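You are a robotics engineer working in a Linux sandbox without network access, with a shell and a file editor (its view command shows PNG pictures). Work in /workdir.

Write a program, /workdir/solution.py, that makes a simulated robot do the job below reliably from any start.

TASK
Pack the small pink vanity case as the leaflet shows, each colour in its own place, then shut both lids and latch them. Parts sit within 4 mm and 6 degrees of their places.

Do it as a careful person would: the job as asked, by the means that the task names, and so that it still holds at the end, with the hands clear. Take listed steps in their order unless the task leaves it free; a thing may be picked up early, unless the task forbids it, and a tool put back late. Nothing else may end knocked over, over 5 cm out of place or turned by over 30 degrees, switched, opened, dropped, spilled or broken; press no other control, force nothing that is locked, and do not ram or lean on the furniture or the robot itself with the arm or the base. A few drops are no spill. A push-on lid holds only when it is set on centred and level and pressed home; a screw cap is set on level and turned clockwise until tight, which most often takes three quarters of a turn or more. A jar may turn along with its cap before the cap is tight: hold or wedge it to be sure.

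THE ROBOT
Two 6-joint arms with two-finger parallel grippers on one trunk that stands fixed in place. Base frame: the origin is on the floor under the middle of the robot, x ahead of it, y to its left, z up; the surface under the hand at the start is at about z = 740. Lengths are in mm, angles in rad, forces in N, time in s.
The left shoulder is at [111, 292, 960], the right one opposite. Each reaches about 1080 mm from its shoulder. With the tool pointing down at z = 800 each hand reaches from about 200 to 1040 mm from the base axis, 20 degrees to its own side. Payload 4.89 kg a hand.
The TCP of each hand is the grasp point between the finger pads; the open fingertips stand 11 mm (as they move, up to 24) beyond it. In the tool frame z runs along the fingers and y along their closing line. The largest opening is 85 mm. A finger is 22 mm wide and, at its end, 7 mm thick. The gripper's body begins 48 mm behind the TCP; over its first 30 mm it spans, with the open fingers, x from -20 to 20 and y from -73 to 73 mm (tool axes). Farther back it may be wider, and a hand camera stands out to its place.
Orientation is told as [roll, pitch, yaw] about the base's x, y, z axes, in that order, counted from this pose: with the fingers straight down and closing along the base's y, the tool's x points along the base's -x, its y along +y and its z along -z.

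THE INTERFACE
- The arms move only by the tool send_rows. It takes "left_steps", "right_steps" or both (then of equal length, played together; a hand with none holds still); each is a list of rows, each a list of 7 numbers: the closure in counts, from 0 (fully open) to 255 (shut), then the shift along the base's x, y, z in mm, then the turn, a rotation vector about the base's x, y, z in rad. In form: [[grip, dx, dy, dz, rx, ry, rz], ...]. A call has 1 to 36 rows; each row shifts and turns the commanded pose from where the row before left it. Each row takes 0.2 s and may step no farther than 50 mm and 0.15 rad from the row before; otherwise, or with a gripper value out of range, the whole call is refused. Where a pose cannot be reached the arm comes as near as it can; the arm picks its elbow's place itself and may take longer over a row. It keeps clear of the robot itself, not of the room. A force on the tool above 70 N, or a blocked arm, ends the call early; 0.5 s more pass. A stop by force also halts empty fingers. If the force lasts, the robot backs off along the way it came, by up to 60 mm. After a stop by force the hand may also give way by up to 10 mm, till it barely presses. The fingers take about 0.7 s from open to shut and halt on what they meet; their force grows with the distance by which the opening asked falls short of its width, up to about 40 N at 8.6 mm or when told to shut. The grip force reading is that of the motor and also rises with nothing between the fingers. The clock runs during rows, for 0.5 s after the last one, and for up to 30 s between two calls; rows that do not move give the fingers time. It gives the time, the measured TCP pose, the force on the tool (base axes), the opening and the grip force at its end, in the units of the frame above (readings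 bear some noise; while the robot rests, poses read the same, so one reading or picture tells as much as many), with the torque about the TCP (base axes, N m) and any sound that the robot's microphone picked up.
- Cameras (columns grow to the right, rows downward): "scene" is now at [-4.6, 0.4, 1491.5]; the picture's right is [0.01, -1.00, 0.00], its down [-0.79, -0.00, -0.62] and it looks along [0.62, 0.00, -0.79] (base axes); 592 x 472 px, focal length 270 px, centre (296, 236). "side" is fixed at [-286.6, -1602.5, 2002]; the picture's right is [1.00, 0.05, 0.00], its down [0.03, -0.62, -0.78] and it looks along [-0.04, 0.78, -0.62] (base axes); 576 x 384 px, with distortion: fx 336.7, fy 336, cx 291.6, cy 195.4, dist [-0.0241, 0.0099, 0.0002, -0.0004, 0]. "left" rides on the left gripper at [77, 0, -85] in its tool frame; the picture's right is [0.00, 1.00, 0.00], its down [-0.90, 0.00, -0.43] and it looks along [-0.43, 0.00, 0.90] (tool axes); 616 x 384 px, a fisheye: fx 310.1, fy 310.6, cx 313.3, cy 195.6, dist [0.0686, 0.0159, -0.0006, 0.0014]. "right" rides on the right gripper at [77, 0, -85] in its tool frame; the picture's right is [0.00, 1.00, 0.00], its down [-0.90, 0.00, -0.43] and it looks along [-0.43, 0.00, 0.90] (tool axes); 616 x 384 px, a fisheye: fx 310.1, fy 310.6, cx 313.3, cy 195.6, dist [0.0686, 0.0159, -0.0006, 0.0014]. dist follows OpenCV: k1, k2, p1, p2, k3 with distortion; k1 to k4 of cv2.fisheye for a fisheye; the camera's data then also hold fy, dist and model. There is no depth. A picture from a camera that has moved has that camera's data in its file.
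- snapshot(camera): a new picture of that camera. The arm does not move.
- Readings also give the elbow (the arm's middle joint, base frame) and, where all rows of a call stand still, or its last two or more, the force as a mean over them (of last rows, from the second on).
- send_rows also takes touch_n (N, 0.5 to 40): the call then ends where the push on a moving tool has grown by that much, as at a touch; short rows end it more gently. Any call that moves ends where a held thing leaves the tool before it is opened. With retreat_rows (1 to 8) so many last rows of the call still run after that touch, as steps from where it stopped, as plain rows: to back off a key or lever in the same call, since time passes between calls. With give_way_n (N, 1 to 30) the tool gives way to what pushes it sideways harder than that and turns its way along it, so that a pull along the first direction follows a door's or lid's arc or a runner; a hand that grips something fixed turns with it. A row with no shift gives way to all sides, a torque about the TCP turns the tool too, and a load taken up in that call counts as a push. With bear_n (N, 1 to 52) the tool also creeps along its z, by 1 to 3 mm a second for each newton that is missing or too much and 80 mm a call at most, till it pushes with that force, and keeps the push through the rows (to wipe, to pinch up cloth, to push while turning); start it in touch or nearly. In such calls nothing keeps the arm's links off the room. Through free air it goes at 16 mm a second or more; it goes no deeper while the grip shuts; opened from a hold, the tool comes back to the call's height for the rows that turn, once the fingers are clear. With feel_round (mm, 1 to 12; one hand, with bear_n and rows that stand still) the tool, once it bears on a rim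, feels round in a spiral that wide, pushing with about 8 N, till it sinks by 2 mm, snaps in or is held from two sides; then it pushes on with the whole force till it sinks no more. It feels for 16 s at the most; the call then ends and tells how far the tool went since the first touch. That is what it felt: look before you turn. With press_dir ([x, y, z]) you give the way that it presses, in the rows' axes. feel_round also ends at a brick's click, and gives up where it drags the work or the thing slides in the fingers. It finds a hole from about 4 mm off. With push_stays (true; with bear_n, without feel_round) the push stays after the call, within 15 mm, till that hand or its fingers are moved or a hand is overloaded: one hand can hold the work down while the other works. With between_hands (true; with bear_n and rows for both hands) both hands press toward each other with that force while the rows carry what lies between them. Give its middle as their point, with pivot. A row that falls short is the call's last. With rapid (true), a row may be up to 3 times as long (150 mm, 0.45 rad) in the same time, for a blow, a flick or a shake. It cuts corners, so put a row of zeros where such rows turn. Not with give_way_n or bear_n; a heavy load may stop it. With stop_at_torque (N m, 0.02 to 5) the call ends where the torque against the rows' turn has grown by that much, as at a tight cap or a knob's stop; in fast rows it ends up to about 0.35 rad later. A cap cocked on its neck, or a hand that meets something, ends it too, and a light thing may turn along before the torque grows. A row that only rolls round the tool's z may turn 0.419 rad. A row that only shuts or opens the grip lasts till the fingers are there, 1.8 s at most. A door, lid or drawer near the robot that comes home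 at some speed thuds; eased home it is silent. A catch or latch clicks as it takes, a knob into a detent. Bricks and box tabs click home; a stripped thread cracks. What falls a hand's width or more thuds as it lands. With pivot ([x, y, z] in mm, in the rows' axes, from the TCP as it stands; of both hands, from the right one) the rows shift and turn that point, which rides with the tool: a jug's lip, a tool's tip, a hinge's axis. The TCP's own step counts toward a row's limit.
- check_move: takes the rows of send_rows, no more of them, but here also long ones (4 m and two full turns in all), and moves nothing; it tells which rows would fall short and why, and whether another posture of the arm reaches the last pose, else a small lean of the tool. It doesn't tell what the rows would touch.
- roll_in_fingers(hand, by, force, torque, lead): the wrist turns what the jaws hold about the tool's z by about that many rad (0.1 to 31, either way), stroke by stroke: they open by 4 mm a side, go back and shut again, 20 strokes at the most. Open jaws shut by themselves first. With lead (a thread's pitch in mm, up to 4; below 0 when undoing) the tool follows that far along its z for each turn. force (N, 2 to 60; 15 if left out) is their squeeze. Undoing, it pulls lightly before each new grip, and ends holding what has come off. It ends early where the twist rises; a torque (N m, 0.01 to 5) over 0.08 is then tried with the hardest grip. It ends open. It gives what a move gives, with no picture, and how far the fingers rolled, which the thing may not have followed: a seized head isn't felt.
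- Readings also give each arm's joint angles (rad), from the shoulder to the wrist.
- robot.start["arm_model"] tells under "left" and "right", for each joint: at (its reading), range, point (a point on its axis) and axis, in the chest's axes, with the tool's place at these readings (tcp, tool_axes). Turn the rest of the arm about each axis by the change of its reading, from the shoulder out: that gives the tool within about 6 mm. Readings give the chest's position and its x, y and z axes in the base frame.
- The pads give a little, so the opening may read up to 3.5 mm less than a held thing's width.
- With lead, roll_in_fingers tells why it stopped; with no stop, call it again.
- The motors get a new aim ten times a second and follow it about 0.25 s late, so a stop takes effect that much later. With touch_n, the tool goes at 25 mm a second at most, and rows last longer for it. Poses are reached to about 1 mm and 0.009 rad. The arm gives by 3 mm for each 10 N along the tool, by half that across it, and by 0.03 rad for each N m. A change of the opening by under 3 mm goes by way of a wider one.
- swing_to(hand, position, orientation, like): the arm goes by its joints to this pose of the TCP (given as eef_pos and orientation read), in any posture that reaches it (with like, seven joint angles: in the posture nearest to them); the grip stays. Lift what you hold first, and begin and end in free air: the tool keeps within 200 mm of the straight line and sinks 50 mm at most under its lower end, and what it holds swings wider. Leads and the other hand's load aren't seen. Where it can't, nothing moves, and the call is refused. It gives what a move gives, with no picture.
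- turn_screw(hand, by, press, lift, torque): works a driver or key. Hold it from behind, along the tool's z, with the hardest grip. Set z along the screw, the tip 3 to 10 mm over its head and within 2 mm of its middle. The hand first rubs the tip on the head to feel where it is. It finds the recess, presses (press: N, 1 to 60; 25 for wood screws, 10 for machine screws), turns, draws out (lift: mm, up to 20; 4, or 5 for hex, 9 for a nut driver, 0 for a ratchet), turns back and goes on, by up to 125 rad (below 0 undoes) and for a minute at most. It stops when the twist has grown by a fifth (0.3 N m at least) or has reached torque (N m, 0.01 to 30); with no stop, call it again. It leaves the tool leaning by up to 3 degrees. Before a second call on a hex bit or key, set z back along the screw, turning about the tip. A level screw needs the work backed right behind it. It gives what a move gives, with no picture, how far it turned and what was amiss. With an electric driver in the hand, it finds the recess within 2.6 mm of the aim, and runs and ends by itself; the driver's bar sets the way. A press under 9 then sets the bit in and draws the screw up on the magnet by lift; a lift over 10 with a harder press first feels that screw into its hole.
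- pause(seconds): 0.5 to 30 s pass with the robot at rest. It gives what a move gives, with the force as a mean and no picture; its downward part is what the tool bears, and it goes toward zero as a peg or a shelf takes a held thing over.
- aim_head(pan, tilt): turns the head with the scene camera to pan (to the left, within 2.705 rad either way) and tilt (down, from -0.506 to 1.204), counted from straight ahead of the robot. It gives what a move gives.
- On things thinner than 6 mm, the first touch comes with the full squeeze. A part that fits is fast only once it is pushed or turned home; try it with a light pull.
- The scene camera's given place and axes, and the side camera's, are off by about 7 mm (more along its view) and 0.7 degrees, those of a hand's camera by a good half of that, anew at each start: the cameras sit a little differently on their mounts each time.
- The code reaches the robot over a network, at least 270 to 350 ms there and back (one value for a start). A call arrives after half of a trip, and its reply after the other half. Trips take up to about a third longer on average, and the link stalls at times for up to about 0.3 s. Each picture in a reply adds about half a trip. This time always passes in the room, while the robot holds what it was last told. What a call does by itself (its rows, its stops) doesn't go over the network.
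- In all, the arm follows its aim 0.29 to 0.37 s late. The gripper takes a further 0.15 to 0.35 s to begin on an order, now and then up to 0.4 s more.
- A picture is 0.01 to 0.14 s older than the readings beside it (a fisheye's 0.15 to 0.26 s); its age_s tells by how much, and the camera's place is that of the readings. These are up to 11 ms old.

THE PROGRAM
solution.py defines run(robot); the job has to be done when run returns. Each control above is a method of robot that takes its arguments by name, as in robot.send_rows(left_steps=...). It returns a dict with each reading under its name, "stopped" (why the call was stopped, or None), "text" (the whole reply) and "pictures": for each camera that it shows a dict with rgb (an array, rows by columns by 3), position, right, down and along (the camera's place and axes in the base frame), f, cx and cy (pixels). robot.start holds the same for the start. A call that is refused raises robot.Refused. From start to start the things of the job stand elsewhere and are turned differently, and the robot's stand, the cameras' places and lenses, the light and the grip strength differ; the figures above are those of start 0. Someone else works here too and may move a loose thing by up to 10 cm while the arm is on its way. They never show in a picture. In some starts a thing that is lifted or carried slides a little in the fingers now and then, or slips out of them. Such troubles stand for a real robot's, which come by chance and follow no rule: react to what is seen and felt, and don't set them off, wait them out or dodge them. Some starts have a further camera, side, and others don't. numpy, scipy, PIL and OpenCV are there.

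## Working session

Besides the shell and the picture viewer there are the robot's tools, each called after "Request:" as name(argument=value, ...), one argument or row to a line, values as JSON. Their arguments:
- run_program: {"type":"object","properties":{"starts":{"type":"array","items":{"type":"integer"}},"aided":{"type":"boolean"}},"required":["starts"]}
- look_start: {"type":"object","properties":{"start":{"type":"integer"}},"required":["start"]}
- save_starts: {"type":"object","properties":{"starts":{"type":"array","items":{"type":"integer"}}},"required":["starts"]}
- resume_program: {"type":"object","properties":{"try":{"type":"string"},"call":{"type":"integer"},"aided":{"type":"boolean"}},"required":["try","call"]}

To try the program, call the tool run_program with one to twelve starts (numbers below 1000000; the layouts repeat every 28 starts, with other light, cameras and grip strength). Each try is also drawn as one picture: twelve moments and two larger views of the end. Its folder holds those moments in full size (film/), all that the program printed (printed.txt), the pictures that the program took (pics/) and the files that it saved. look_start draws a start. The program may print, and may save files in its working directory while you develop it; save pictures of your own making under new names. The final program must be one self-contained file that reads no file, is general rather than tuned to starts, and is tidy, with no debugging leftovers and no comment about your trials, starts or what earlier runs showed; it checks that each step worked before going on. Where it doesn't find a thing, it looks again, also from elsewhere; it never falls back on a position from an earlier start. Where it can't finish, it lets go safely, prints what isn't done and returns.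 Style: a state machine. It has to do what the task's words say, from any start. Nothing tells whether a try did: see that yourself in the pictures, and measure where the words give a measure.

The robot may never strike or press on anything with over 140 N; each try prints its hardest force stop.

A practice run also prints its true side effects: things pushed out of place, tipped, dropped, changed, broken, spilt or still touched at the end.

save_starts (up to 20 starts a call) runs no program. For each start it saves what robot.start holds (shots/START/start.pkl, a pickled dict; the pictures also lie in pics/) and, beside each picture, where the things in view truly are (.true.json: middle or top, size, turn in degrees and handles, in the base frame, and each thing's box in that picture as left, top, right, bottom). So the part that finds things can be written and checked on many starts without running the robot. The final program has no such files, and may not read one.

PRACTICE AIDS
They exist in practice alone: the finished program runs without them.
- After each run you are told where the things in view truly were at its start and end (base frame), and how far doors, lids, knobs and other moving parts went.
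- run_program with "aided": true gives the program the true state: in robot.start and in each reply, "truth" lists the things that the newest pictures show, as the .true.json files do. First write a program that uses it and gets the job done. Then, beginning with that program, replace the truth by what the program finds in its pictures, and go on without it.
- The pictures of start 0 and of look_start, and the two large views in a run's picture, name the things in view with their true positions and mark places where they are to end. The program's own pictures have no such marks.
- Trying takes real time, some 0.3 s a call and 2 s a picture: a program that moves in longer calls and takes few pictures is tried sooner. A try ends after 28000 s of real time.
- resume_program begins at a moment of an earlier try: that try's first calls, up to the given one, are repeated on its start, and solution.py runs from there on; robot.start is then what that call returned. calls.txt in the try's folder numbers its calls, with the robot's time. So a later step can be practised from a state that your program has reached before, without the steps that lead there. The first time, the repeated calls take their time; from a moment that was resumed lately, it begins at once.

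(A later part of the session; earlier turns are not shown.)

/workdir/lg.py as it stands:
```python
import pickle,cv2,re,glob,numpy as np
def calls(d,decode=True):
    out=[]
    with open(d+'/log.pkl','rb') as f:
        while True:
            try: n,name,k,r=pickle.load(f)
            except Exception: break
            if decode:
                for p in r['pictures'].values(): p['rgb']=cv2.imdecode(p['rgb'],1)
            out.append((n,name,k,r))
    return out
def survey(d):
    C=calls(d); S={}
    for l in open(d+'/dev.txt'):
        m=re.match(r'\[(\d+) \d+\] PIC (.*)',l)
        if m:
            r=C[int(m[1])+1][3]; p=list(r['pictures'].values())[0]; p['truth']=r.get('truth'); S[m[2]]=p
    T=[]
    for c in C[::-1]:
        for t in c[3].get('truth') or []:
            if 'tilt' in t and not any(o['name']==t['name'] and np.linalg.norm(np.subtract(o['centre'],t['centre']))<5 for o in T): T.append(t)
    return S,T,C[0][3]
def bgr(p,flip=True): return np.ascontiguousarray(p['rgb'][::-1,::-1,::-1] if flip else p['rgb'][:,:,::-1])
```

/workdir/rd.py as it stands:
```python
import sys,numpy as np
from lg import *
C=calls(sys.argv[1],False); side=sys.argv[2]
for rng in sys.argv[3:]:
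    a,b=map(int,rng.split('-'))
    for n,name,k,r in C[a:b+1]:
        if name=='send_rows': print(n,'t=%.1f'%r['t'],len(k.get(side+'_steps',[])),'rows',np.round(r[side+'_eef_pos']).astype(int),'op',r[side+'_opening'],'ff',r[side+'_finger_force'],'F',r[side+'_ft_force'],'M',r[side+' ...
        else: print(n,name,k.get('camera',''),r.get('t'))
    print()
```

Request:
run_program(
  starts=[42,43,45,47,48,49],
  aided=true,
)

```text
start 42: the program ran to its end; ended at 995 s after 445 calls; force stops 0; side effects: none; picture: runs/018_start42/film.png
truly, at the start (base frame, mm): case divider middle [596.0, -467.0, 776.0], turned -90.0 degrees; case divider middle [634.0, -467.0, 776.0], turned -90.0 degrees; matte lip colour middle [401.0, 202.0, 782.0], turned -21.0 degrees; matte lip colour middle [460.0, 262.0, 782.0], turned -42.0 degrees; matte lip colour middle [601.0, 101.0, 782.0], turned 112.0 degrees; matte lip colour middle [329.0, 102.0, 782.0], turned -175.0 degrees; nail lacquer middle [394.0, 68.0, 782.0], turned 79.0 degrees; nail lacquer middle [412.0, 143.0, 782.0], turned 62.0 degrees; nail lacquer middle [331.0, -12.0, 782.0], turned 134.0 degrees; skin tint middle [377.0, 367.0, 776.0], turned 29.0 degrees; skin tint middle [475.0, 370.0, 757.0], turned -3.0 degrees; small lift-out tray middle [421.0, -457.0, 766.0], turned 13.0 degrees; wispy lash box middle [648.0, 373.0, 750.0], turned -83.0 degrees; cotton pad box middle [593.0, 196.0, 756.0], turned -90.0 degrees; brow palette middle [503.0, 104.0, 756.0], turned -45.0 degrees; hoop earring box middle [720.0, 182.0, 750.0], turned -56.0 degrees
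truly, at the end (base frame, mm): case divider middle [523.0, -144.0, 781.0], turned -90.0 degrees; case divider middle [443.0, -146.0, 781.0], turned 90.0 degrees; matte lip colour middle [565.0, -82.0, 787.0], turned 85.0 degrees; matte lip colour middle [563.0, -123.0, 787.0], turned -42.0 degrees; matte lip colour middle [564.0, -208.0, 787.0], turned 125.0 degrees; nail lacquer middle [484.0, -202.0, 787.0], turned 59.0 degrees; skin tint middle [402.0, -106.0, 787.0], turned -1.0 degrees; skin tint middle [401.0, -184.0, 787.0], turned -180.0 degrees; small lift-out tray middle [482.0, -145.0, 849.0], turned 90.0 degrees; wispy lash box middle [540.0, -103.0, 842.0], turned -90.0 degrees; cotton pad box middle [426.0, -188.0, 842.0], turned -90.0 degrees; brow palette middle [425.0, -103.0, 842.0], turned 90.0 degrees; hoop earring box middle [541.0, -187.0, 842.0], turned -90.0 degrees; vanity case plain lid middle [483.0, -87.0, 870.0], turned to -0.0 degrees (shut 0.0, open 135.0); vanity case handle lid middle [483.0, -201.0, 871.0], turned to -0.0 degrees (shut 0.0, open 135.0); vanity case front latch middle [408.0, -141.0, 887.0], turned to -0.0 degrees (shut 0.0, open 120.0)
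truly, parts that move: vanity case plain lid turns from 0 (shut) to 135 (open) degrees: -0 at the start, -0 to -0 on the way, -0 at the end; vanity case handle lid turns from 0 (shut) to 135 (open) degrees: -0 at the start, -0 to -0 on the way, -0 at the end; vanity case front latch turns from 0 (shut) to 120 (open) degrees: -0 at the start, -0 to -0 on the way, -0 at the end
The case is packed, shut and latched.

start 43: the program ran to its end; ended at 1036 s after 493 calls; force stops 0; side effects: none; picture: runs/018_start43/film.png
truly, at the start (base frame, mm): case divider middle [646.0, -367.0, 776.0], turned -90.0 degrees; case divider middle [684.0, -367.0, 776.0], turned -90.0 degrees; matte lip colour middle [438.0, 470.0, 776.0], turned -19.0 degrees; matte lip colour middle [391.0, 466.0, 776.0], turned -2.0 degrees; matte lip colour middle [342.0, 408.0, 776.0], turned -162.0 degrees; matte lip colour middle [577.0, 182.0, 782.0], turned 79.0 degrees; nail lacquer middle [553.0, 334.0, 782.0], turned -147.0 degrees; nail lacquer middle [616.0, 354.0, 782.0], turned 18.0 degrees; nail lacquer middle [461.0, 519.0, 754.0], turned 35.0 degrees; skin tint middle [738.0, 444.0, 776.0], turned -107.0 degrees; skin tint middle [516.0, 450.0, 757.0], turned 170.0 degrees; small lift-out tray middle [488.0, -367.0, 766.0], turned -90.0 degrees; wispy lash box middle [836.0, 331.0, 750.0], turned 70.0 degrees; cotton pad box middle [643.0, 296.0, 756.0], turned -90.0 degrees; brow palette middle [715.0, 220.0, 755.0], turned -100.0 degrees; hoop earring box middle [488.0, 284.0, 756.0], turned -175.0 degrees
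truly, at the end (base frame, mm): case divider middle [573.0, -46.0, 781.0], turned 90.0 degrees; case divider middle [493.0, -45.0, 781.0], turned 90.0 degrees; matte lip colour middle [615.0, 18.0, 787.0], turned 41.0 degrees; matte lip colour middle [613.0, -24.0, 787.0], turned -31.0 degrees; matte lip colour middle [615.0, -66.0, 787.0], turned 169.0 degrees; matte lip colour middle [615.0, -107.0, 787.0], turned 93.0 degrees; nail lacquer middle [534.0, 12.0, 787.0], turned -57.0 degrees; nail lacquer middle [533.0, -45.0, 787.0], turned 18.0 degrees; nail lacquer middle [534.0, -100.0, 787.0], turned 74.0 degrees; skin tint middle [453.0, -5.0, 787.0], turned -122.0 degrees; skin tint middle [451.0, -85.0, 787.0], turned 4.0 degrees; small lift-out tray middle [535.0, -46.0, 849.0], turned -91.0 degrees; wispy lash box middle [591.0, -2.0, 842.0], turned 90.0 degrees; cotton pad box middle [476.0, -86.0, 842.0], turned -91.0 degrees; brow palette middle [477.0, -2.0, 842.0], turned -91.0 degrees; hoop earring box middle [591.0, -89.0, 842.0], turned -90.0 degrees
Not done: green box, lilac box, left lid, right lid, back latch, front latch

start 45: the program ran to its end; ended at 1230 s after 558 calls; force stops 1, the hardest at 70 N; side effects: none; picture: runs/018_start45/film.png
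truly, at the start (base frame, mm): case divider middle [546.0, -367.0, 776.0], turned -90.0 degrees; case divider middle [584.0, -367.0, 776.0], turned -90.0 degrees; matte lip colour middle [482.0, 474.0, 776.0], turned -99.0 degrees; matte lip colour middle [387.0, 347.0, 782.0], turned 134.0 degrees; matte lip colour middle [309.0, 447.0, 751.0], turned 174.0 degrees; matte lip colour middle [646.0, 224.0, 751.0], turned -90.0 degrees; nail lacquer middle [246.0, 217.0, 776.0], turned 44.0 degrees; nail lacquer middle [421.0, 470.0, 776.0], turned 157.0 degrees; nail lacquer middle [399.0, 287.0, 782.0], turned 103.0 degrees; skin tint middle [633.0, 313.0, 776.0], turned -170.0 degrees; skin tint middle [290.0, 97.0, 782.0], turned 2.0 degrees; small lift-out tray middle [395.0, -404.0, 766.0], turned -98.0 degrees; wispy lash box middle [595.0, 431.0, 754.0], turned 38.0 degrees; cotton pad box middle [513.0, 322.0, 756.0], turned 103.0 degrees; brow palette middle [457.0, 197.0, 756.0], turned -173.0 degrees; hoop earring box middle [365.0, 174.0, 756.0], turned 75.0 degrees
truly, at the end (base frame, mm): case divider middle [640.0, -301.0, 781.0], turned 96.0 degrees; case divider middle [560.0, -309.0, 781.0], turned 96.0 degrees; matte lip colour middle [674.0, -235.0, 787.0], turned -32.0 degrees; matte lip colour middle [679.0, -277.0, 787.0], turned 124.0 degrees; matte lip colour middle [683.0, -319.0, 787.0], turned 160.0 degrees; nail lacquer middle [594.0, -250.0, 787.0], turned 4.0 degrees; nail lacquer middle [599.0, -306.0, 787.0], turned 132.0 degrees; nail lacquer middle [605.0, -361.0, 787.0], turned 23.0 degrees; skin tint middle [516.0, -274.0, 787.0], turned -165.0 degrees; small lift-out tray middle [597.0, -304.0, 849.0], turned 96.0 degrees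; wispy lash box middle [649.0, -255.0, 842.0], turned 96.0 degrees; cotton pad box middle [543.0, -348.0, 842.0], turned 96.0 degrees; brow palette middle [521.0, 15.0, 756.0], turned -170.0 degrees; hoop earring box middle [467.0, -90.0, 756.0], turned 88.0 degrees; vanity case front latch middle [544.0, -499.0, 841.0], turned to 120.0 degrees (shut 0.0, open 120.0); vanity case handle lid middle [615.0, -451.0, 853.0], turned to 135.0 degrees (shut 0.0, open 135.0)
truly, parts that move: vanity case front latch turns from 0 (shut) to 120 (open) degrees: 120 at the start, 120 to 120 on the way, 120 at the end; vanity case handle lid turns from 0 (shut) to 135 (open) degrees: 135 at the start, 135 to 135 on the way, 135 at the end
Not done: green box, lemon box, lilac box, white box, left lid, right lid, back latch, front latch

start 47: the program ran to its end; ended at 1042 s after 481 calls; force stops 0; side effects: none; picture: runs/018_start47/film.png
truly, at the start (base frame, mm): case divider middle [596.0, -417.0, 776.0], turned -90.0 degrees; case divider middle [634.0, -417.0, 776.0], turned -90.0 degrees; matte lip colour middle [295.0, 222.0, 776.0], turned 38.0 degrees; matte lip colour middle [579.0, 291.0, 782.0], turned -134.0 degrees; matte lip colour middle [315.0, -78.0, 782.0], turned 160.0 degrees; matte lip colour middle [336.0, 399.0, 751.0], turned 180.0 degrees; nail lacquer middle [417.0, 402.0, 776.0], turned -105.0 degrees; nail lacquer middle [765.0, 342.0, 776.0], turned 130.0 degrees; nail lacquer middle [719.0, 298.0, 754.0], turned -82.0 degrees; skin tint middle [325.0, 47.0, 782.0], turned -51.0 degrees; skin tint middle [465.0, 264.0, 782.0], turned -174.0 degrees; small lift-out tray middle [432.0, -508.0, 766.0],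 turned 86.0 degrees; wispy lash box middle [549.0, 381.0, 754.0], turned 42.0 degrees; cotton pad box middle [712.0, 203.0, 750.0], turned -170.0 degrees; brow palette middle [593.0, 169.0, 756.0], turned -90.0 degrees; hoop earring box middle [405.0, 180.0, 756.0], turned 90.0 degrees
truly, at the end (base frame, mm): case divider middle [523.0, -95.0, 781.0], turned 90.0 degrees; case divider middle [443.0, -94.0, 781.0], turned 90.0 degrees; matte lip colour middle [565.0, -33.0, 787.0], turned -65.0 degrees; matte lip colour middle [563.0, -74.0, 787.0], turned -134.0 degrees; matte lip colour middle [565.0, -116.0, 787.0], turned 175.0 degrees; matte lip colour middle [565.0, -159.0, 787.0], turned 64.0 degrees; nail lacquer middle [483.0, -38.0, 787.0], turned -30.0 degrees; nail lacquer middle [483.0, -95.0, 787.0], turned 130.0 degrees; nail lacquer middle [483.0, -151.0, 787.0], turned -44.0 degrees; skin tint middle [402.0, -136.0, 787.0], turned -170.0 degrees; small lift-out tray middle [482.0, -93.0, 849.0], turned -90.0 degrees; wispy lash box middle [540.0, -52.0, 842.0], turned 90.0 degrees; cotton pad box middle [425.0, -135.0, 842.0], turned -90.0 degrees; brow palette middle [425.0, -52.0, 842.0], turned -90.0 degrees; hoop earring box middle [541.0, -136.0, 842.0], turned 90.0 degrees; vanity case plain lid middle [483.0, -37.0, 870.0], turned to -0.0 degrees (shut 0.0, open 135.0)
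truly, parts that move: vanity case plain lid turns from 0 (shut) to 135 (open) degrees: -0 at the start, -0 to -0 on the way, -0 at the end
The case is packed, shut and latched.

start 48: the program ran to its end; ended at 1102 s after 487 calls; force stops 0; side effects: none; picture: runs/018_start48/film.png
truly, at the start (base frame, mm): case divider middle [746.0, -367.0, 776.0], turned -90.0 degrees; case divider middle [784.0, -367.0, 776.0], turned -90.0 degrees; matte lip colour middle [450.0, 281.0, 776.0], turned -153.0 degrees; matte lip colour middle [673.0, 473.0, 776.0], turned -166.0 degrees; matte lip colour middle [740.0, 195.0, 782.0], turned 157.0 degrees; matte lip colour middle [616.0, 309.0, 782.0], turned -148.0 degrees; nail lacquer middle [791.0, 66.0, 782.0], turned 29.0 degrees; nail lacquer middle [881.0, 298.0, 776.0], turned 68.0 degrees; nail lacquer middle [553.0, 196.0, 782.0], turned 34.0 degrees; skin tint middle [554.0, 497.0, 776.0], turned -25.0 degrees; skin tint middle [671.0, 375.0, 782.0], turned -130.0 degrees; small lift-out tray middle [593.0, -413.0, 766.0], turned -7.0 degrees; wispy lash box middle [486.0, 375.0, 756.0], turned -151.0 degrees; cotton pad box middle [800.0, 272.0, 756.0], turned -169.0 degrees; brow palette middle [653.0, 206.0, 756.0], turned 50.0 degrees; hoop earring box middle [479.0, 109.0, 756.0], turned 180.0 degrees
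truly, at the end (base frame, mm): case divider middle [673.0, -45.0, 781.0], turned 90.0 degrees; case divider middle [593.0, -46.0, 781.0], turned 90.0 degrees; matte lip colour middle [715.0, 18.0, 787.0], turned -62.0 degrees; matte lip colour middle [713.0, -24.0, 787.0], turned 178.0 degrees; nail lacquer middle [633.0, -100.0, 787.0], turned 175.0 degrees; skin tint middle [552.0, -5.0, 787.0], turned -55.0 degrees; skin tint middle [552.0, -85.0, 787.0], turned -145.0 degrees; small lift-out tray middle [632.0, -46.0, 849.0], turned 90.0 degrees; wispy lash box middle [691.0, -4.0, 842.0], turned -90.0 degrees; cotton pad box middle [575.0, -88.0, 842.0], turned -90.0 degrees; brow palette middle [576.0, -4.0, 842.0], turned 89.0 degrees; hoop earring box middle [692.0, -89.0, 842.0], turned -90.0 degrees; vanity case plain lid middle [633.0, 13.0, 870.0], turned to -0.0 degrees (shut 0.0, open 135.0); vanity case handle lid middle [633.0, -101.0, 871.0], turned to -0.0 degrees (shut 0.0, open 135.0); vanity case front latch middle [558.0, -41.0, 887.0], turned to -0.0 degrees (shut 0.0, open 120.0); vanity case rear latch middle [708.0, -41.0, 887.0], turned to -0.0 degrees (shut 0.0, open 120.0)
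truly, parts that move: vanity case handle lid turns from 0 (shut) to 135 (open) degrees: 135 at the start, -0 to 135 on the way, -0 at the end; vanity case rear latch turns from 0 (shut) to 120 (open) degrees: 120 at the start, -0 to 120 on the way, -0 at the end; vanity case front latch turns from 0 (shut) to 120 (open) degrees: 120 at the start, -0 to 120 on the way, -0 at the end; vanity case plain lid turns from 0 (shut) to 135 (open) degrees: 135 at the start, -0 to 135 on the way, -0 at the end
The case is packed, shut and latched.

start 49: the program ran to its end; ended at 885 s after 386 calls; force stops 0; side effects: none; picture: runs/018_start49/film.png
truly, at the start (base frame, mm): case divider middle [646.0, -467.0, 776.0], turned -90.0 degrees; case divider middle [684.0, -467.0, 776.0], turned -90.0 degrees; matte lip colour middle [433.0, 303.0, 782.0], turned 28.0 degrees; matte lip colour middle [472.0, 346.0, 776.0], turned -176.0 degrees; matte lip colour middle [433.0, 129.0, 782.0], turned -88.0 degrees; matte lip colour middle [372.0, -50.0, 782.0], turned 48.0 degrees; nail lacquer middle [778.0, 342.0, 776.0], turned 65.0 degrees; nail lacquer middle [496.0, 409.0, 776.0], turned -139.0 degrees; nail lacquer middle [488.0, 197.0, 782.0], turned 129.0 degrees; skin tint middle [359.0, 350.0, 776.0], turned -147.0 degrees; skin tint middle [579.0, 258.0, 782.0], turned -94.0 degrees; small lift-out tray middle [516.0, -450.0, 766.0], turned -176.0 degrees; wispy lash box middle [521.0, 95.0, 756.0], turned -92.0 degrees; cotton pad box middle [643.0, 196.0, 756.0], turned -90.0 degrees; brow palette middle [643.0, 119.0, 756.0], turned -90.0 degrees; hoop earring box middle [809.0, 175.0, 750.0], turned -55.0 degrees
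truly, at the end (base frame, mm): case divider middle [573.0, -145.0, 781.0], turned -90.0 degrees; case divider middle [493.0, -144.0, 781.0], turned 90.0 degrees; matte lip colour middle [614.0, -83.0, 787.0], turned 118.0 degrees; matte lip colour middle [615.0, -124.0, 787.0], turned 168.0 degrees; nail lacquer middle [532.0, -88.0, 787.0], turned 155.0 degrees; nail lacquer middle [533.0, -146.0, 787.0], turned -155.0 degrees; nail lacquer middle [533.0, -202.0, 787.0], turned 54.0 degrees; skin tint middle [453.0, -106.0, 787.0], turned -178.0 degrees; skin tint middle [451.0, -185.0, 787.0], turned -95.0 degrees; small lift-out tray middle [532.0, -144.0, 849.0], turned -90.0 degrees; wispy lash box middle [590.0, -103.0, 842.0], turned -90.0 degrees; cotton pad box middle [474.0, -187.0, 842.0], turned -90.0 degrees; brow palette middle [475.0, -104.0, 842.0], turned -91.0 degrees; hoop earring box middle [591.0, -188.0, 842.0], turned -90.0 degrees; vanity case plain lid middle [533.0, -87.0, 870.0], turned to -0.0 degrees (shut 0.0, open 135.0); vanity case handle lid middle [533.0, -201.0, 871.0], turned to -0.0 degrees (shut 0.0, open 135.0)
truly, parts that move: vanity case plain lid turns from 0 (shut) to 135 (open) degrees: -0 at the start, -0 to -0 on the way, -0 at the end; vanity case handle lid turns from 0 (shut) to 135 (open) degrees: -0 at the start, -0 to -0 on the way, -0 at the end
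The case is packed, shut and latched.
```

```bash
cd /workdir && python sm.py 018 | cut -c1-190
```

```text
# 018_start42 L14 [444 992] The case is packed, shut and latched.
   228  hover brown skin tint at [ -7.9 512.7 752.6] ERR [ 0.1 -2.3 -4.4] tilt 91.4/90 dyaw 0.0 0.74 [-0.4 -2. -6.7]
   228  == search brown skin tint
   240  found brown skin tint at [ -7.6 514.9 758.7] ERR [ 0.4 -0.1 1.7] tilt 94.1/90 dyaw 0.0 0.61
   255  seat [0. 0. 0.] [ 0.3 0.2 13.3]
   256  == carry brown skin tint
   262  seat [0. 0. 0.] [ 0.5 0.3 12.9]
   266  seat [1.3 0. 0. ] [-0. 0.4 12.6]
   269  seat [0.65 1.13 0. ] [ 0.4 0.3 12.8]
   274  seat [-0.65 1.13 0. ] [ 0. -0.4 13.1]
   279  seat [-1.3 0. 0. ] [ 0.2 -0.1 13.1]
   284  seat [-0.65 -1.13 0. ] [ 0.1 0.7 13.2]
   287  seat [ 0.65 -1.13 0. ] [ 0.6 -0.6 13.8]
   288  == carry brown skin tint
   292  held brown skin tint at [-82.8 -39.9 901.5] ERR [-0.8 0.1 -0.5] tilt 4.0/5 dyaw 0.0 [-1.4 0. 1.49] -66.70 23.30
   292  == carry brown skin tint
   300  seat [2.8 0. 0. ] [-1.8 0.1 12.1]
   304  seat [1.98 1.98 0. ] [-0.9 -0.2 12.8]
   309  seat [0. 2.8 0. ] [ 0.1 0.6 14.1]
   323  sits back divider at [ 36.8 -3.3 781. ] ERR [-3.2 -3.3 -0. ] tilt 0.0/0 dyaw 0.0 0.62 [-3.28 3.24 -0. ] 3
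   435 shut_lid heard: thud
   boxes tr[0.4,0.1] gr[-0.7,-0.5]/[-1.0,-1.0] wh[0.5,-0.9]/[-0.0,-1.0] le[0.1,-0.6]/[-1.0,0.0] li[-0.4,0.1]/[-0.0,0.0]
# 018_start43 L15 [492 1031] Not done: green box, lilac box, left lid, right lid, back latch, front latch
   57  seat [0. 0. 0.] [-0.2 -1.3 17.8]
   58  == carry front divider
   289  == search lilac box
   301  found lilac box at [239.5 192.4 750.1] ERR [ 0.5 -0.6 0.1] tilt 0.4/0 dyaw -0.3 0.84
   356  == inspect lilac box
   362  AMISS green box at [ 57.3 45.6 842.8] ERR [ 0.3 -0.4 0.8] tilt 0.8/0 dyaw -0.2 0.75
   362  AMISS lilac box at [-56.9 45.1 842.8] ERR [0.1 0.1 0.8] tilt 0.3/0 dyaw 0.1 0.82
   381  == make_room green box
   381  == search green box
   393  found green box NONE 0.00
   399  found inside green box at [ 58.5 42.3 842.3] ERR [ 0.5 -0.7 0.3] tilt 0.7/0 dyaw 0.2 0.77
   399  == make_room green box
   399  == search green box
   411  found green box NONE 0.00
   417  found inside green box at [ 58.4 42.1 842.7] ERR [ 0.4 -0.9 0.7] tilt 0.8/0 dyaw 0.1 0.77
   417  == make_room green box
   417  == search green box
   429  found green box NONE 0.00
   435  found inside green box at [ 58.4 42.3 842.6] ERR [ 0.4 -0.7 0.6] tilt 0.7/0 dyaw 0.2 0.75
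   435  == make_room green box
   435  == search green box
   447  found green box NONE 0.00
   453  found inside green box at [ 58.4 42.2 842.3] ERR [ 0.4 -0.8 0.3] tilt 0.8/0 dyaw 0.1 0.76
   453  == make_room green box
   453  == search green box
   465  found green box NONE 0.00
   471  found inside green box at [ 58.3 42.3 842.9] ERR [ 0.3 -0.7 0.9] tilt 0.6/0 dyaw 0.1 0.74
   471  == make_room green box
   471  == search green box
   483  found green box NONE 0.00
   489  found inside green box at [ 58.2 42.3 842.9] ERR [ 0.2 -0.7 0.9] tilt 0.8/0 dyaw 0.2 0.73
   490  BARRED [ 77.9 42.4 863.2] 595.85 [0.7 7.5 1.9]
   491  BARRED [ 77.9 42.4 863.2] 595.85 [0.5 7.5 2.4]
   491  == make_room green box
   491  == search green box
   491  == give_up green box
   492 give_up MISS [0.5 7.6 2.4]
   boxes tr[-0.2,-0.3] wh[0.6,2.5]/[1.0,3.0] gr[-0.3,3.5]/[-1.0,4.0] li[0.7,3.1]/[1.0,3.0] le[0.8,-1.7]/[0.0,-2.0]
# 018_start45 L17 [557 1227] Not done: green box, lemon box, lilac box, white box, left lid, right lid, back latch, front latch
   25  ends purple lip colour 0.78 0.67
   25  ends orange lip colour 0.78 0.65
   42  found back divider at [ 111.2 -321.9 780.5] ERR [-1.8 0.1 4.5] tilt 1.9/2 dyaw -0.3 0.69
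   62  sits front divider at [-39.6 -0.1 781. ] ERR [ 0.4 -0.1 0. ] tilt 0.0/0 dyaw -0.1 0.12 [-0.14 -0.42 0. ] 1
   62  == inspect front divider
   90  == inspect back divider
   154  == make_room orange lip colour
   154  == search orange lip colour
   166  ends orange lip colour 0.78 0.66
   166  found orange lip colour at [214. 269. 751.8] ERR [ 1. -0. 0.8] tilt 91.8/90 dyaw 0.0 0.78
   166  == make_room orange lip colour
   166  == search orange lip colour
   178  ends orange lip colour 0.79 0.67
   178  found orange lip colour at [214. 268.9 751.7] ERR [ 1. -0.1 0.7] tilt 91.9/90 dyaw 0.0 0.79
   178  == make_room orange lip colour
   178  == search orange lip colour
   190  ends orange lip colour 0.76 0.64
   190  found orange lip colour at [213.6 268.9 752.3] ERR [ 0.6 -0.1 1.3] tilt 91.7/90 dyaw 0.0 0.76
   190  == make_room orange lip colour
   190  == search orange lip colour
   202  ends orange lip colour 0.76 0.66
   202  found orange lip colour at [214. 269.1 752. ] ERR [1. 0.1 1. ] tilt 91.4/90 dyaw 0.0 0.76
   202  == make_room orange lip colour
   202  == search orange lip colour
   214  ends orange lip colour 0.79 0.66
   214  found orange lip colour at [213.5 269. 752.4] ERR [0.5 0. 1.4] tilt 91.9/90 dyaw 0.0 0.79
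   214  == make_room orange lip colour
   214  shove orange lip colour 130 [0.65 0.76 0. ] 0 2.36 41.85
   219  == search orange lip colour
   231  ends orange lip colour 0.59 0.51
   231  found orange lip colour at [272.3 368.6 751.7] ERR [ 0.3 -0.4 0.7] tilt 92.5/90 dyaw 0.0 0.59
   431  == search lilac box
   443  found lilac box at [ 40.2 153.7 756.8] ERR [ 1.2 -1.3 0.8] tilt 2.8/0 dyaw 0.5 0.34
   449  found inside lilac box NONE 0.00
   449  == make_room lemon box
   449  shove lemon box 50 [-0.96 0.27 0. ] 0.70 4.71 53.79
   454  == search lemon box
   466  found lemon box at [-114.8 224.4 755.9] ERR [ 0.2 0.4 -0.1] tilt 0.5/0 dyaw -0.1 0.68
   472 lift MISS [ -0.8 -6.4 -82. ]
   473 carry STOP stopped in row 14 (left hand): the force on the tool passed its limit at 70 N (the readings are
   473  == carry lemon box
   480  seat [0. 0. 0.] [0. 1. 8.6]
   481  == carry lemon box
   489  seat [0. 0. 0.] [-0.7 1.3 5.5]
   494  sits lemon box at [ 55.2 -41.9 842.3] ERR [21.2 3.1 86.3] tilt 0.0/0 dyaw 0.3 0.01 [-2.48 0.08 0. ] 1
   494  == inspect lemon box
   500  sits green box at [ 56.3 42.3 842.3] ERR [-159.7 252.3 0.3] tilt 0.0/0 dyaw -7.5 0.00 [-1.45 0.26 0. ] 3
   500  AMISS green box at [ 75.4 27.8 841.5] ERR [-140.6 237.8 -0.5] tilt 0.5/0 dyaw 2.9 0.00
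   500  sits lemon box at [ 53.4 -45.5 842.3] ERR [19.4 -0.5 86.3] tilt 0.0/0 dyaw -3.2 0.05 [-4.31 -3.55 0. ] 3
   500  AMISS lemon box at [ 52.5 -42. 846.8] ERR [18.5 3. 90.8] tilt 1.6/0 dyaw -0.9 0.06
   500  sits white box at [-54. -39.6 842.3] ERR [-164. 263.4 0.3] tilt 0.0/0 dyaw -5.6 0.06 [ 3.7 2.41 -0. ] 3
   500  AMISS white box at [-52.7 -45. 840.3] ERR [-162.7 258. -1.7] tilt 1.0/0 dyaw 1.6 0.06
   500  == search green box
   512  found green box NONE 0.00
   512  found lemon box at [-87.4 644.9 748.6] ERR [-121.4 689.9 -7.4] tilt 2.1/0 dyaw -89.6 0.08
   512  found lilac box NONE 0.00
   512  found white box at [246.9 190.9 750.3] ERR [136.9 493.9 -91.7] tilt 5.7/0 dyaw 87.4 0.45
   518  found inside green box at [-44. -53. 842.1] ERR [-260. 157. 0.1] tilt 0.1/0 dyaw 76.0 0.00
   528  found green box NONE 0.00
   528  found lemon box at [-21.9 643.6 750.8] ERR [-55.9 688.6 -5.2] tilt 1.8/0 dyaw -89.2 0.05
   528  found lilac box NONE 0.00
   528  == search green box
   540  found green box at [ 294. -126. 753.] ERR [ 78. 84. -89.] tilt 0.0/0 dyaw 2.0 0.00
   540  found lemon box at [-80.2 617.5 751.7] ERR [-114.2 662.5 -4.3] tilt 1.6/0 dyaw 0.9 0.07
   540  found lilac box NONE 0.00
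   546  found inside green box NONE 0.00
   556  found green box at [279.9 -51.1 753.8] ERR [ 63.9 158.9 -88.2] tilt 2.1/0 dyaw -65.6 0.00
   556  found lemon box at [-18.8 671. 752.2] ERR [-52.8 716. -3.8] tilt 0.9/0 dyaw 84.0 0.04
   556  found lilac box NONE 0.00
   556  == give_up green box
   boxes tr[0.1,0.9] wh[3.7,2.4]/[168.0,-261.0] gr[-1.4,0.3]/[158.0,-252.0] le[-4.3,-3.6]/[-24.0,-3.0]
# 018_start47 L19 [480 1039] The case is packed, shut and latched.
   25  ends purple lip colour 0.31 0.33
   25  ends orange lip colour 0.80 0.70
   52  held front divider at [-40.7 1.3 889.3] ERR [ 0.3 0.3 -0.7] tilt 4.9/6 dyaw -0.4 [ 0.6 -0. 7.3] 90.34 3.00
   52  == carry front divider
   60  seat [0. 0. 0.] [ 0.4 -0.1 6.7]
   79  eased [-1.32 -3.39 0. ]
   80  seat [0. 0. 0.] [ 0.6 -0.2 53.1]
   81  == carry back divider
   88  seat [0. 0. 0.] [-1.3 1.1 52.9]
   89  == carry back divider
   97  seat [1.3 0. 0. ] [-0.2 0.2 39.1]
   98  == carry back divider
   106  seat [0.65 1.13 0. ] [ 2.2 -0.3 51.8]
   107  == carry back divider
   114  seat [-0.65 1.13 0. ] [ 0.8 -0.6 45.4]
   115  == carry back divider
   124  seat [-1.3 0. 0. ] [ 0.4 0.6 51.1]
   125  == carry back divider
   133  eased [-0.38 3.1 -0. ]
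   255 lift STOP stopped in row 8 (left hand): the held thing left the tool; the commanded pose is now the measu
   256  == recover blue nail lacquer
   256  DROPPED blue nail lacquer [265.1 395.3 870.5]
   257  == search blue nail lacquer
   269  found blue nail lacquer at [280.1 399.2 755.1] ERR [1.1 0.2 0.1] tilt 90.4/90 dyaw 0.0 0.90
   boxes tr[0.1,0.8] gr[-0.7,1.0]/[-1.0,1.0] le[0.1,1.0]/[0.0,1.0] wh[-0.1,2.2]/[-0.0,2.0] li[-0.1,1.4]/[-0.0,1.0]
# 018_start48 L20 [486 1099] The case is packed, shut and latched.
   25  found teal nail lacquer at [170. 94.2 757.8] ERR [ 12. -16.8 -24.2] tilt 91.7/0 dyaw 0.0 0.19
   35  found teal nail lacquer at [158.7 107.1 779.3] ERR [ 0.7 -3.9 -2.7] tilt 0.0/0 dyaw 0.0 0.61
   67  eased [ 0.11 2.5 -0. ]
   195  held teal nail lacquer at [ -0.9 54.7 906.5] ERR [ 0.1 -1.3 2.5] tilt 0.2/1 dyaw 0.0 [ 1.7 0. -6.1] -0.02 17.20
   195  == carry teal nail lacquer
   214 lift STOP stopped in row 8 (left hand): the held thing left the tool; the commanded pose is now the measu
   215  == recover blue nail lacquer
   215  DROPPED blue nail lacquer [-82.3 244.5 916.4]
   216  == search blue nail lacquer
   228  found blue nail lacquer at [-100.3 378.5 760.1] ERR [-0.3 0.5 0.1] tilt 87.6/90 dyaw 0.0 0.77
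   228  == make_room blue nail lacquer
   382 lift STOP stopped in row 8 (left hand): the held thing left the tool; the commanded pose is now the measu
   383  == recover lilac box
   383  DROPPED lilac box [ 8.5 261. 871.4]
   384  == search lilac box
   396  found lilac box at [ 8.9 261.8 755.7] ERR [ 0.9 -0.2 -0.3] tilt 0.1/0 dyaw 0.5 0.70
   440  AMISS green box at [ 56.1 39.2 842.8] ERR [0.1 0.2 0.8] tilt 0.7/0 dyaw 0.1 0.73
   477 shut_lid heard: thud
   boxes tr[-0.4,0.6] gr[0.2,-1.3]/[0.0,-1.0] wh[-0.4,-1.1]/[-0.0,-1.0] li[0.8,-1.5]/[1.0,-1.0] le[1.1,-2.4]/[1.0,-2.0]
# 018_start49 L21 [385 882] The case is packed, shut and latched.
   322  == make_room green box
   322  shove green box 50 [0.03 1. 0. ] -0.70 3.93 56.77
   327  == search green box
   339  found green box at [-11.6 283.2 755.1] ERR [-0.6 0.2 -0.9] tilt 1.0/0 dyaw 0.6 0.62
   boxes tr[0.4,0.4] le[0.6,-0.9]/[0.0,-1.0] wh[-0.7,-0.6]/[-0.0,-1.0] li[-0.2,-1.1]/[-0.0,-1.0] gr[-0.7,-0.1]/[-1.0,0.0]
```

```bash
cd /workdir && awk -F'[][ ]' '$2>=425 && $2<=480' runs/018_start45/dev.txt | grep -v others | cut -c1-200; python rd.py runs/018_start45 left 466-474
```

```text
[427 941] hover lilac box at [ 24.4 240.9 753.6] ERR [ 0.4 -1.1 -2.4] tilt 0.9/0 dyaw 0.1 0.59 [-0.27 -0.78 -2.07]
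[428 947] == lift lilac box
[429 949] grip 0.00 [-0.46  0.91  1.71]
[431 953] == search lilac box
[443 977] found lilac box at [ 40.2 153.7 756.8] ERR [ 1.2 -1.3  0.8] tilt 2.8/0 dyaw 0.5 0.34
[449 990] found inside lilac box NONE 0.00
[449 990] == choose lilac box
[449 990] plan lemon box NONE
[449 990] plan lilac box NONE
[449 990] == make_room lemon box
[449 990] plan lemon box NONE
[449 990] shove lemon box 50 [-0.96  0.27  0.  ] 0.70 4.71 53.79
[449 990] cpu 2.1
[454 1009] == search lemon box
[466 1030] found lemon box at [-114.8  224.4  755.9] ERR [ 0.2  0.4 -0.1] tilt 0.5/0 dyaw -0.1 0.68
[466 1030] == choose lemon box
[466 1030] plan lemon box 0 6.27 12.02 7.76 72 [ 0. 35. 14.]
[466 1030] plan lilac box NONE
[466 1030] == approach lemon box
[469 1035] hover lemon box at [-113.3  224.1  753.3] ERR [ 1.7  0.1 -2.7] tilt 0.5/0 dyaw 0.0 0.80 [ 1.46 -0.23 -2.62]
[470 1041] == lift lemon box
[471 1044] grip 51.90 [-0.29  2.32  1.48]
[472 1045] MISS [ -0.8  -6.4 -82. ]
[472 1045] == carry lemon box
[473 1049] STOP stopped in row 14 (left hand): the force on the tool passed its limit at 70 N (the readings are from after the
[473 1049] == carry lemon box
[475 1051] == measure lemon box
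[477 1051] fits [0.53 0.53 0.53] -0.41
[477 1051] nominal lemon box at [ 58.6 -40.9 874.6] ERR [-0.4  0.1 -0.4] tilt 0.2/0 dyaw 1.4
[477 1051] held lemon box at [ 59.8 -40.9 874.1] ERR [ 0.8  0.1 -0.9] tilt 0.2/0 dyaw 1.4 [-1.08  0.    0.77] 0.01 51.90
[477 1051] == seat lemon box
[480 1059] STOP stopped in row 9 (left hand): the force on the tool changed by as much as was asked; the commanded pose now li
[480 1059] seat [0. 0. 0.] [0.  1.  8.6]
466 snapshot left None
467 t=1035.1 15 rows [281 184 875] op 72.2 ff 0.1 F [-0.3, 0.8, -0.4] M [0.06, 0.02, 0.01]  []
468 check_move  None
469 snapshot left None
470 t=1041.0 20 rows [293 184 778] op 72.2 ff 0.1 F [0.1, 0.1, 0.3] M [0.02, 0.01, -0.02]  []
471 t=1043.5 1 rows [292 184 778] op 51.9 ff 28.7 F [0.7, -0.3, 0.7] M [0.01, -0.02, -0.02]  []
472 t=1045.2 9 rows [292 210 792] op 51.9 ff 29.3 F [0.5, 0.0, -0.7] M [0.0, -0.03, 0.01]  []
473 t=1048.9 14 rows [463 -90 870] op 51.9 ff 28.3 F [-2.1, 5.5, 1.4] M [-0.27, -0.07, -0.14] row 14 (left hand): the force on the tool passed  []
474 t=1050.8 4 rows [466 -85 897] op 51.9 ff 28.4 F [-0.2, 0.8, -0.5] M [-0.02, 0.03, 0.0]  []
```

View /workdir/runs/018_start45/film.png

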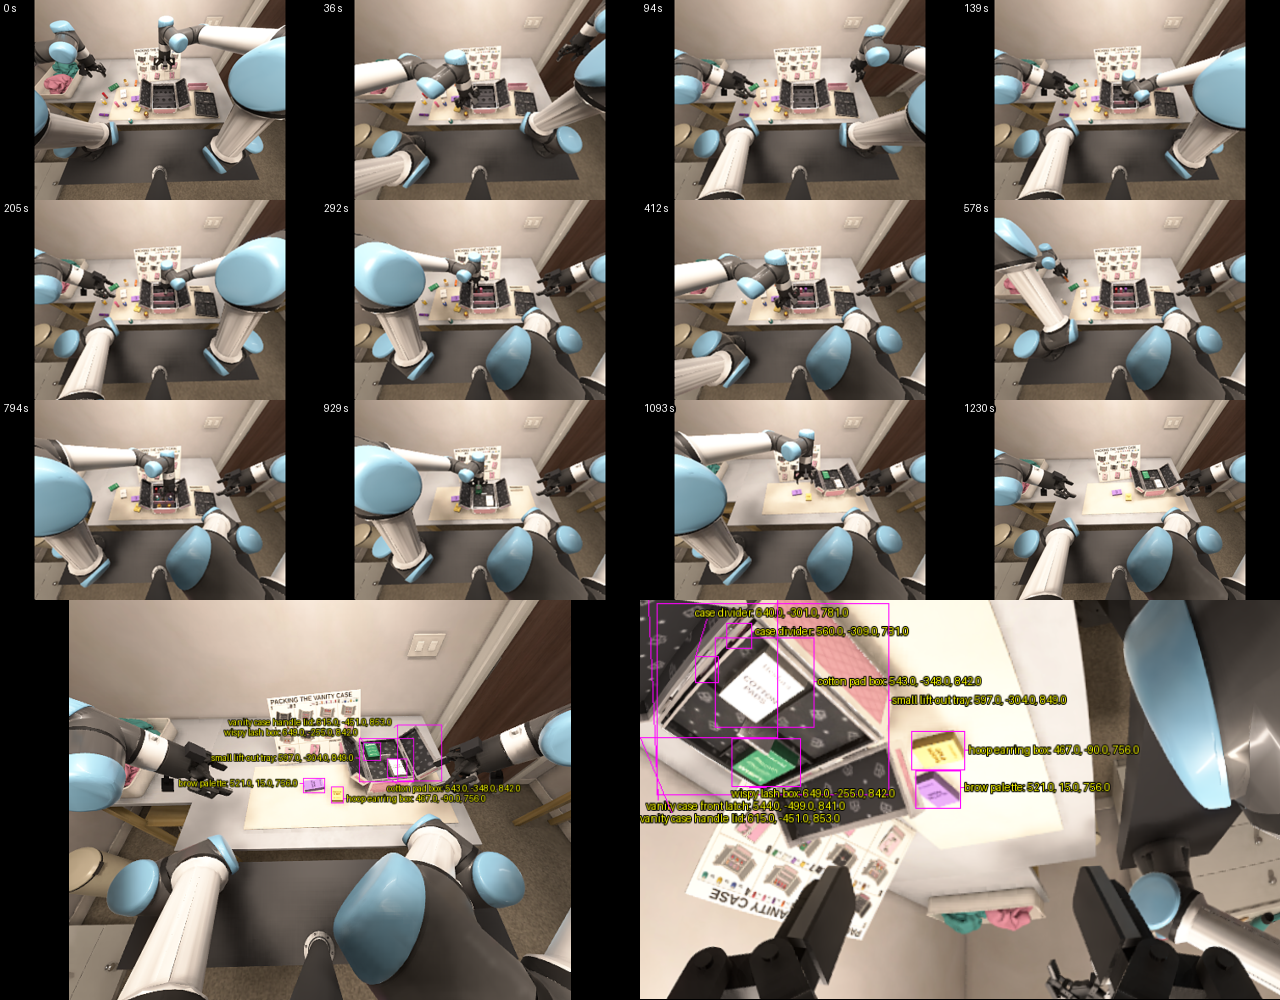

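```bash
cd /workdir && cat lg.py; python - <<'E'
from lg import calls
import numpy as np
C=list(calls('runs/018_start45'))
for c in C:
    if c[0] in (470,471,472,473):
        print(c[0],c[1]); 
        for r in c[2].get('left_steps',[]): print('    ',np.round(r,2).tolist())
        print(c[3]['text'][:1200])
E
```

```text
import pickle,cv2,re,glob,numpy as np
def calls(d,decode=True):
    out=[]
    with open(d+'/log.pkl','rb') as f:
        while True:
            try: n,name,k,r=pickle.load(f)
            except Exception: break
            if decode:
                for p in r['pictures'].values(): p['rgb']=cv2.imdecode(p['rgb'],1)
            out.append((n,name,k,r))
    return out
def survey(d):
    C=calls(d); S={}
    for l in open(d+'/dev.txt'):
        m=re.match(r'\[(\d+) \d+\] PIC (.*)',l)
        if m:
            r=C[int(m[1])+1][3]; p=list(r['pictures'].values())[0]; p['truth']=r.get('truth'); S[m[2]]=p
    T=[]
    for c in C[::-1]:
        for t in c[3].get('truth') or []:
            if 'tilt' in t and not any(o['name']==t['name'] and np.linalg.norm(np.subtract(o['centre'],t['centre']))<5 for o in T): T.append(t)
    return S,T,C[0][3]
def bgr(p,flip=True): return np.ascontiguousarray(p['rgb'][::-1,::-1,::-1] if flip else p['rgb'][:,:,::-1])
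470 send_rows
     [39.0, 0.0, 0.0, -4.96, 0.0, 0.0, 0.0]
     [39.0, 0.0, 0.0, -4.96, 0.0, 0.0, 0.0]
     [39.0, 0.0, 0.0, -4.96, 0.0, 0.0, 0.0]
     [39.0, 0.0, 0.0, -4.96, 0.0, 0.0, 0.0]
     [39.0, 0.0, 0.0, -4.96, 0.0, 0.0, 0.0]
     [39.0, 0.0, 0.0, -4.96, 0.0, 0.0, 0.0]
     [39.0, 0.0, 0.0, -4.96, 0.0, 0.0, 0.0]
     [39.0, 0.0, 0.0, -4.96, 0.0, 0.0, 0.0]
     [39.0, 0.09, -0.0, -4.95, 0.0, 0.0, 0.0]
     [39.0, 1.06, -0.05, -4.84, 0.0, 0.0, -0.0]
     [39.0, 1.06, -0.05, -4.84, 0.0, 0.0, -0.0]
     [39.0, 1.06, -0.05, -4.84, 0.0, 0.0, -0.0]
     [39.0, 1.06, -0.05, -4.84, -0.0, 0.0, -0.0]
     [39.0, 1.06, -0.05, -4.84, 0.0, 0.0, -0.0]
     [39.0, 1.06, -0.05, -4.84, 0.0, 0.0, -0.0]
     [39.0, 1.06, -0.05, -4.84, 0.0, 0.0, -0.0]
     [39.0, 1.06, -0.05, -4.84, -0.0, 0.0, -0.0]
     [39.0, 1.06, -0.05, -4.84, 0.0, 0.0, -0.0]
     [39.0, 1.06, -0.05, -4.84, 0.0, 0.0, -0.0]
     [39.0, 1.06, -0.05, -4.84, 0.0, 0.0, -0.0]
t: 1041.0
left_eef_pos: [292.6, 183.8, 777.7]
left_orientation: [0.005, -0.222, -0.068]
left_ft_force: [0.1, 0.1, 0.3]
left_moment: [0.02, 0.01, -0.02]
left_opening: 72.2
left_finger_force: 0.1
left_joint angles: [0.445, 0.197, 0.0, 2.735, 3.136, 1.656, 0.368]
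left_elbow: [130.4, 377.7, 1377.1]
right_eef_pos: [324.6, -340.8, 1063.9]
right_orientation: [-0.005, -0.597, 1.206]
right_ft_force: [-0.1, -0.4, -0.6]
right_moment: [-0.02, 0.0, 0.02]
right_opening: 85.3
right_finger_force: 0.2
right_joint angles: [-0.871, -0.817, 0.0, 2.274, 1.145, 1.054, -2.159]
right_elbow: [-136.2, -180.4, 1249.6]
left joints allow a turn about the tool's z of: [3.316, -2.618]
chest position: [-0.2, -0.1, 960.0]
chest axes: [[1.0, 0.0, 0.0], [0.0, 1.0, 0.0], [0.0, 0.0, 1.0]]
head pan, tilt: [-0.017, 1.025]
471 send_rows
     [255.0, 0.0, 0.0, 0.0, 0.0, 0.0, 0.0]
t: 1043.5
left_eef_pos: [292.4, 183.7, 778.0]
left_orientation: [0.005, -0.222, -0.068]
left_ft_force: [0.7, -0.3, 0.7]
left_mean force: [-0.09, -0.11, 0.32]
left_moment: [0.01, -0.02, -0.02]
left_opening: 51.9
left_finger_force: 28.7
left_joint angles: [0.445, 0.195, 0.0, 2.735, 3.135, 1.656, 0.368]
left_elbow: [129.7, 379.5, 1378.6]
right_eef_pos: [324.5, -340.8, 1063.9]
right_orientation: [-0.005, -0.597, 1.206]
right_ft_force: [0.5, 0.1, -0.1]
right_mean force: [0.03, -0.01, 0.07]
right_moment: [0.02, 0.06, 0.01]
right_opening: 85.3
right_finger_force: 0.1
right_joint angles: [-0.871, -0.817, 0.0, 2.274, 1.145, 1.054, -2.159]
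right_elbow: [-136.2, -180.4, 1249.6]
left joints allow a turn about the tool's z of: [3.316, -2.618]
chest position: [-0.2, -0.1, 960.0]
chest axes: [[1.0, 0.0, 0.0], [0.0, 1.0, 0.0], [0.0, 0.0, 1.0]]
head pan, tilt: [-0.017, 1.025]
472 send_rows
     [255.0, -0.01, 5.9, 5.36, -0.0, 0.0, 0.0]
     [255.0, -0.02, 17.37, 6.95, 0.0, 0.0, 0.0]
     [255.0, -0.02, 11.73, 10.77, -0.0, -0.0, 0.0]
     [255.0, 0.0, 0.0, 18.71, 0.0, 0.0, 0.0]
     [255.0, 0.0, 0.0, 18.71, 0.0, 0.0, 0.0]
     [255.0, 0.0, 0.0, 18.71, 0.0, 0.0, 0.0]
     [255.0, 0.0, 0.0, 11.22, 0.0, 0.0, 0.0]
     [255.0, 0.0, 0.0, 5.61, 0.0, 0.0, 0.0]
     [255.0, 0.0, 0.0, 1.87, 0.0, 0.0, 0.0]
t: 1045.2
left_eef_pos: [291.9, 210.0, 792.4]
left_orientation: [0.005, -0.222, -0.068]
left_ft_force: [0.5, 0.0, -0.7]
left_moment: [0.0, -0.03, 0.01]
left_opening: 51.9
left_finger_force: 29.3
left_joint angles: [0.349, 0.073, 0.0, 2.784, 3.068, 1.635, 0.274]
left_elbow: [85.9, 400.4, 1381.2]
left hand out of reach, approached as far as the arm can: row 3 (row 3: the arm would meet the robot's body; short by 13.0 mm and 0.0 rad)
right_eef_pos: [324.6, -340.9, 1063.8]
right_orientation: [-0.005, -0.597, 1.206]
right_ft_force: [-0.7, 0.2, 0.0]
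right_moment: [-0.02, 0.02, 0.04]
right_opening: 85.3
right_finger_force: 0.1
right_joint angles: [-0.871, -0.817, 0.0, 2.274, 1.145, 1.054, -2.159]
right_elbow: [-136.2, -180.4, 1249.6]
left joints allow a turn about the tool's z of: [3.316, -2.618]
chest position: [-0.2, -0.1, 960.0]
chest axes: [[1.0, 0.0, 0.0], [0.0, 1.0, 0.0], [0.0, 0.0, 1.0]]
head pan, tilt: [-0.017, 1.025]
473 send_rows
     [255.0, 0.0, 0.0, 21.6, 0.0, 0.0, 0.0]
     [255.0, 0.0, 0.0, 43.2, 0.0, 0.0, 0.0]
     [255.0, 11.1, -19.47, 20.78, -0.0, 0.0, 0.0]
     [255.0, 21.39, -37.53, 0.0, -0.0, 0.0, 0.01]
     [255.0, 21.39, -37.53, 0.0, -0.0, 0.0, 0.01]
     [255.0, 21.39, -37.53, 0.0, -0.0, 0.0, 0.01]
     [255.0, 21.39, -37.53, 0.0, -0.0, 0.0, 0.01]
     [255.0, 21.39, -37.53, 0.0, -0.0, 0.0, 0.01]
     [255.0, 21.39, -37.53, 0.0, -0.0, 0.0, 0.01]
     [255.0, 21.39, -37.53, 0.0, -0.0, 0.0, 0.01]
     [255.0, 11.72, -20.56, -19.53, -0.0, 0.0, 0.0]
     [255.0, 0.0, 0.0, -25.92, 0.0, 0.0, 0.0]
     [255.0, 0.0, 0.0, -12.96, 0.0, 0.0, 0.0]
     [255.0, 0.0, 0.0, -4.32, 0.0, 0.0, 0.0]
t: 1048.9
left_eef_pos: [463.2, -90.2, 870.2]
left_orientation: [-0.098, -0.237, -0.005]
left_ft_force: [-2.1, 5.5, 1.4]
left_moment: [-0.27, -0.07, -0.14]
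left_opening: 51.9
left_finger_force: 28.3
left_joint angles: [0.724, 0.466, 0.0, 1.827, 2.538, 1.653, 0.698]
left_elbow: [199.5, 288.7, 1341.8]
right_eef_pos: [324.4, -340.8, 1063.9]
right_orientation: [-0.005, -0.597, 1.206]
right_ft_force: [0.3, -0.5, -0.9]
right_moment: [0.03, 0.01, -0.02]
right_opening: 85.3
right_finger_force: 0.0
right_joint angles: [-0.871, -0.817, 0.0, 2.274, 1.145, 1.054, -2.159]
right_elbow: [-136.2, -180.4, 1249.6]
left joints allow a turn about the tool's z of: [3.665, -2.269]
chest position: [-0.3, -0.1, 960.0]
chest axes: [[1.0, -0.0001, 0.0001], [0.0001, 1.0, -0.0001], [-0.0001, 0.0001, 1.0]]
head pan, tilt: [-0.017, 1.025]
stops so far: 1, the hardest at 70 N
stopped in row 14 (left hand): the force on the tool passed its limit at 70 N (the readings are from after the stop); the commanded pose is now the measured one
```

```bash
cd /workdir && cat > oor.py <<'E'
import sys,glob,numpy as np
from lg import calls
for d in sorted(sum([glob.glob('runs/%s*'%a) for a in sys.argv[1:]],[])):
    for c in calls(d,False):
        for l in c[3].get('text','').split('\n'):
            if 'out of reach' in l or 'fall short' in l:
                s='left' if 'left_steps' in c[2] else 'right'
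                print(d[5:],c[0],c[1],len(c[2][s+'_steps']),l[:250],np.round(c[3].get(s+'_eef_pos',0)),np.round(c[3].get(s+'_orientation',0),2),np.round(c[3].get(s+'_joint angles',0),2))
E
python oor.py 016 017 018; ls runs
```

```text
002_start1
004_start0
005_start0
006_start0
007_start0
008_start0
009_start0
010_start0
010_start15
010_start28
011_start0
012_start0
013_start0
014_start28
014_start29
014_start30
014_start31
014_start32
014_start33
014_start34
014_start35
014_start36
014_start37
014_start38
014_start39
015_start40
015_start46
016_start0
017_start41
017_start44
018_start42
018_start43
018_start45
018_start47
018_start48
018_start49Traceback (most recent call last):
  File "/workdir/oor.py", line 4, in <module>
    for c in calls(d,False):
             ~~~~~^^^^^^^^^
  File "/workdir/lg.py", line 4, in calls
    with open(d+'/log.pkl','rb') as f:
         ~~~~^^^^^^^^^^^^^^^^^^^
FileNotFoundError: [Errno 2] No such file or directory: 'runs/016_start0/log.pkl'
```

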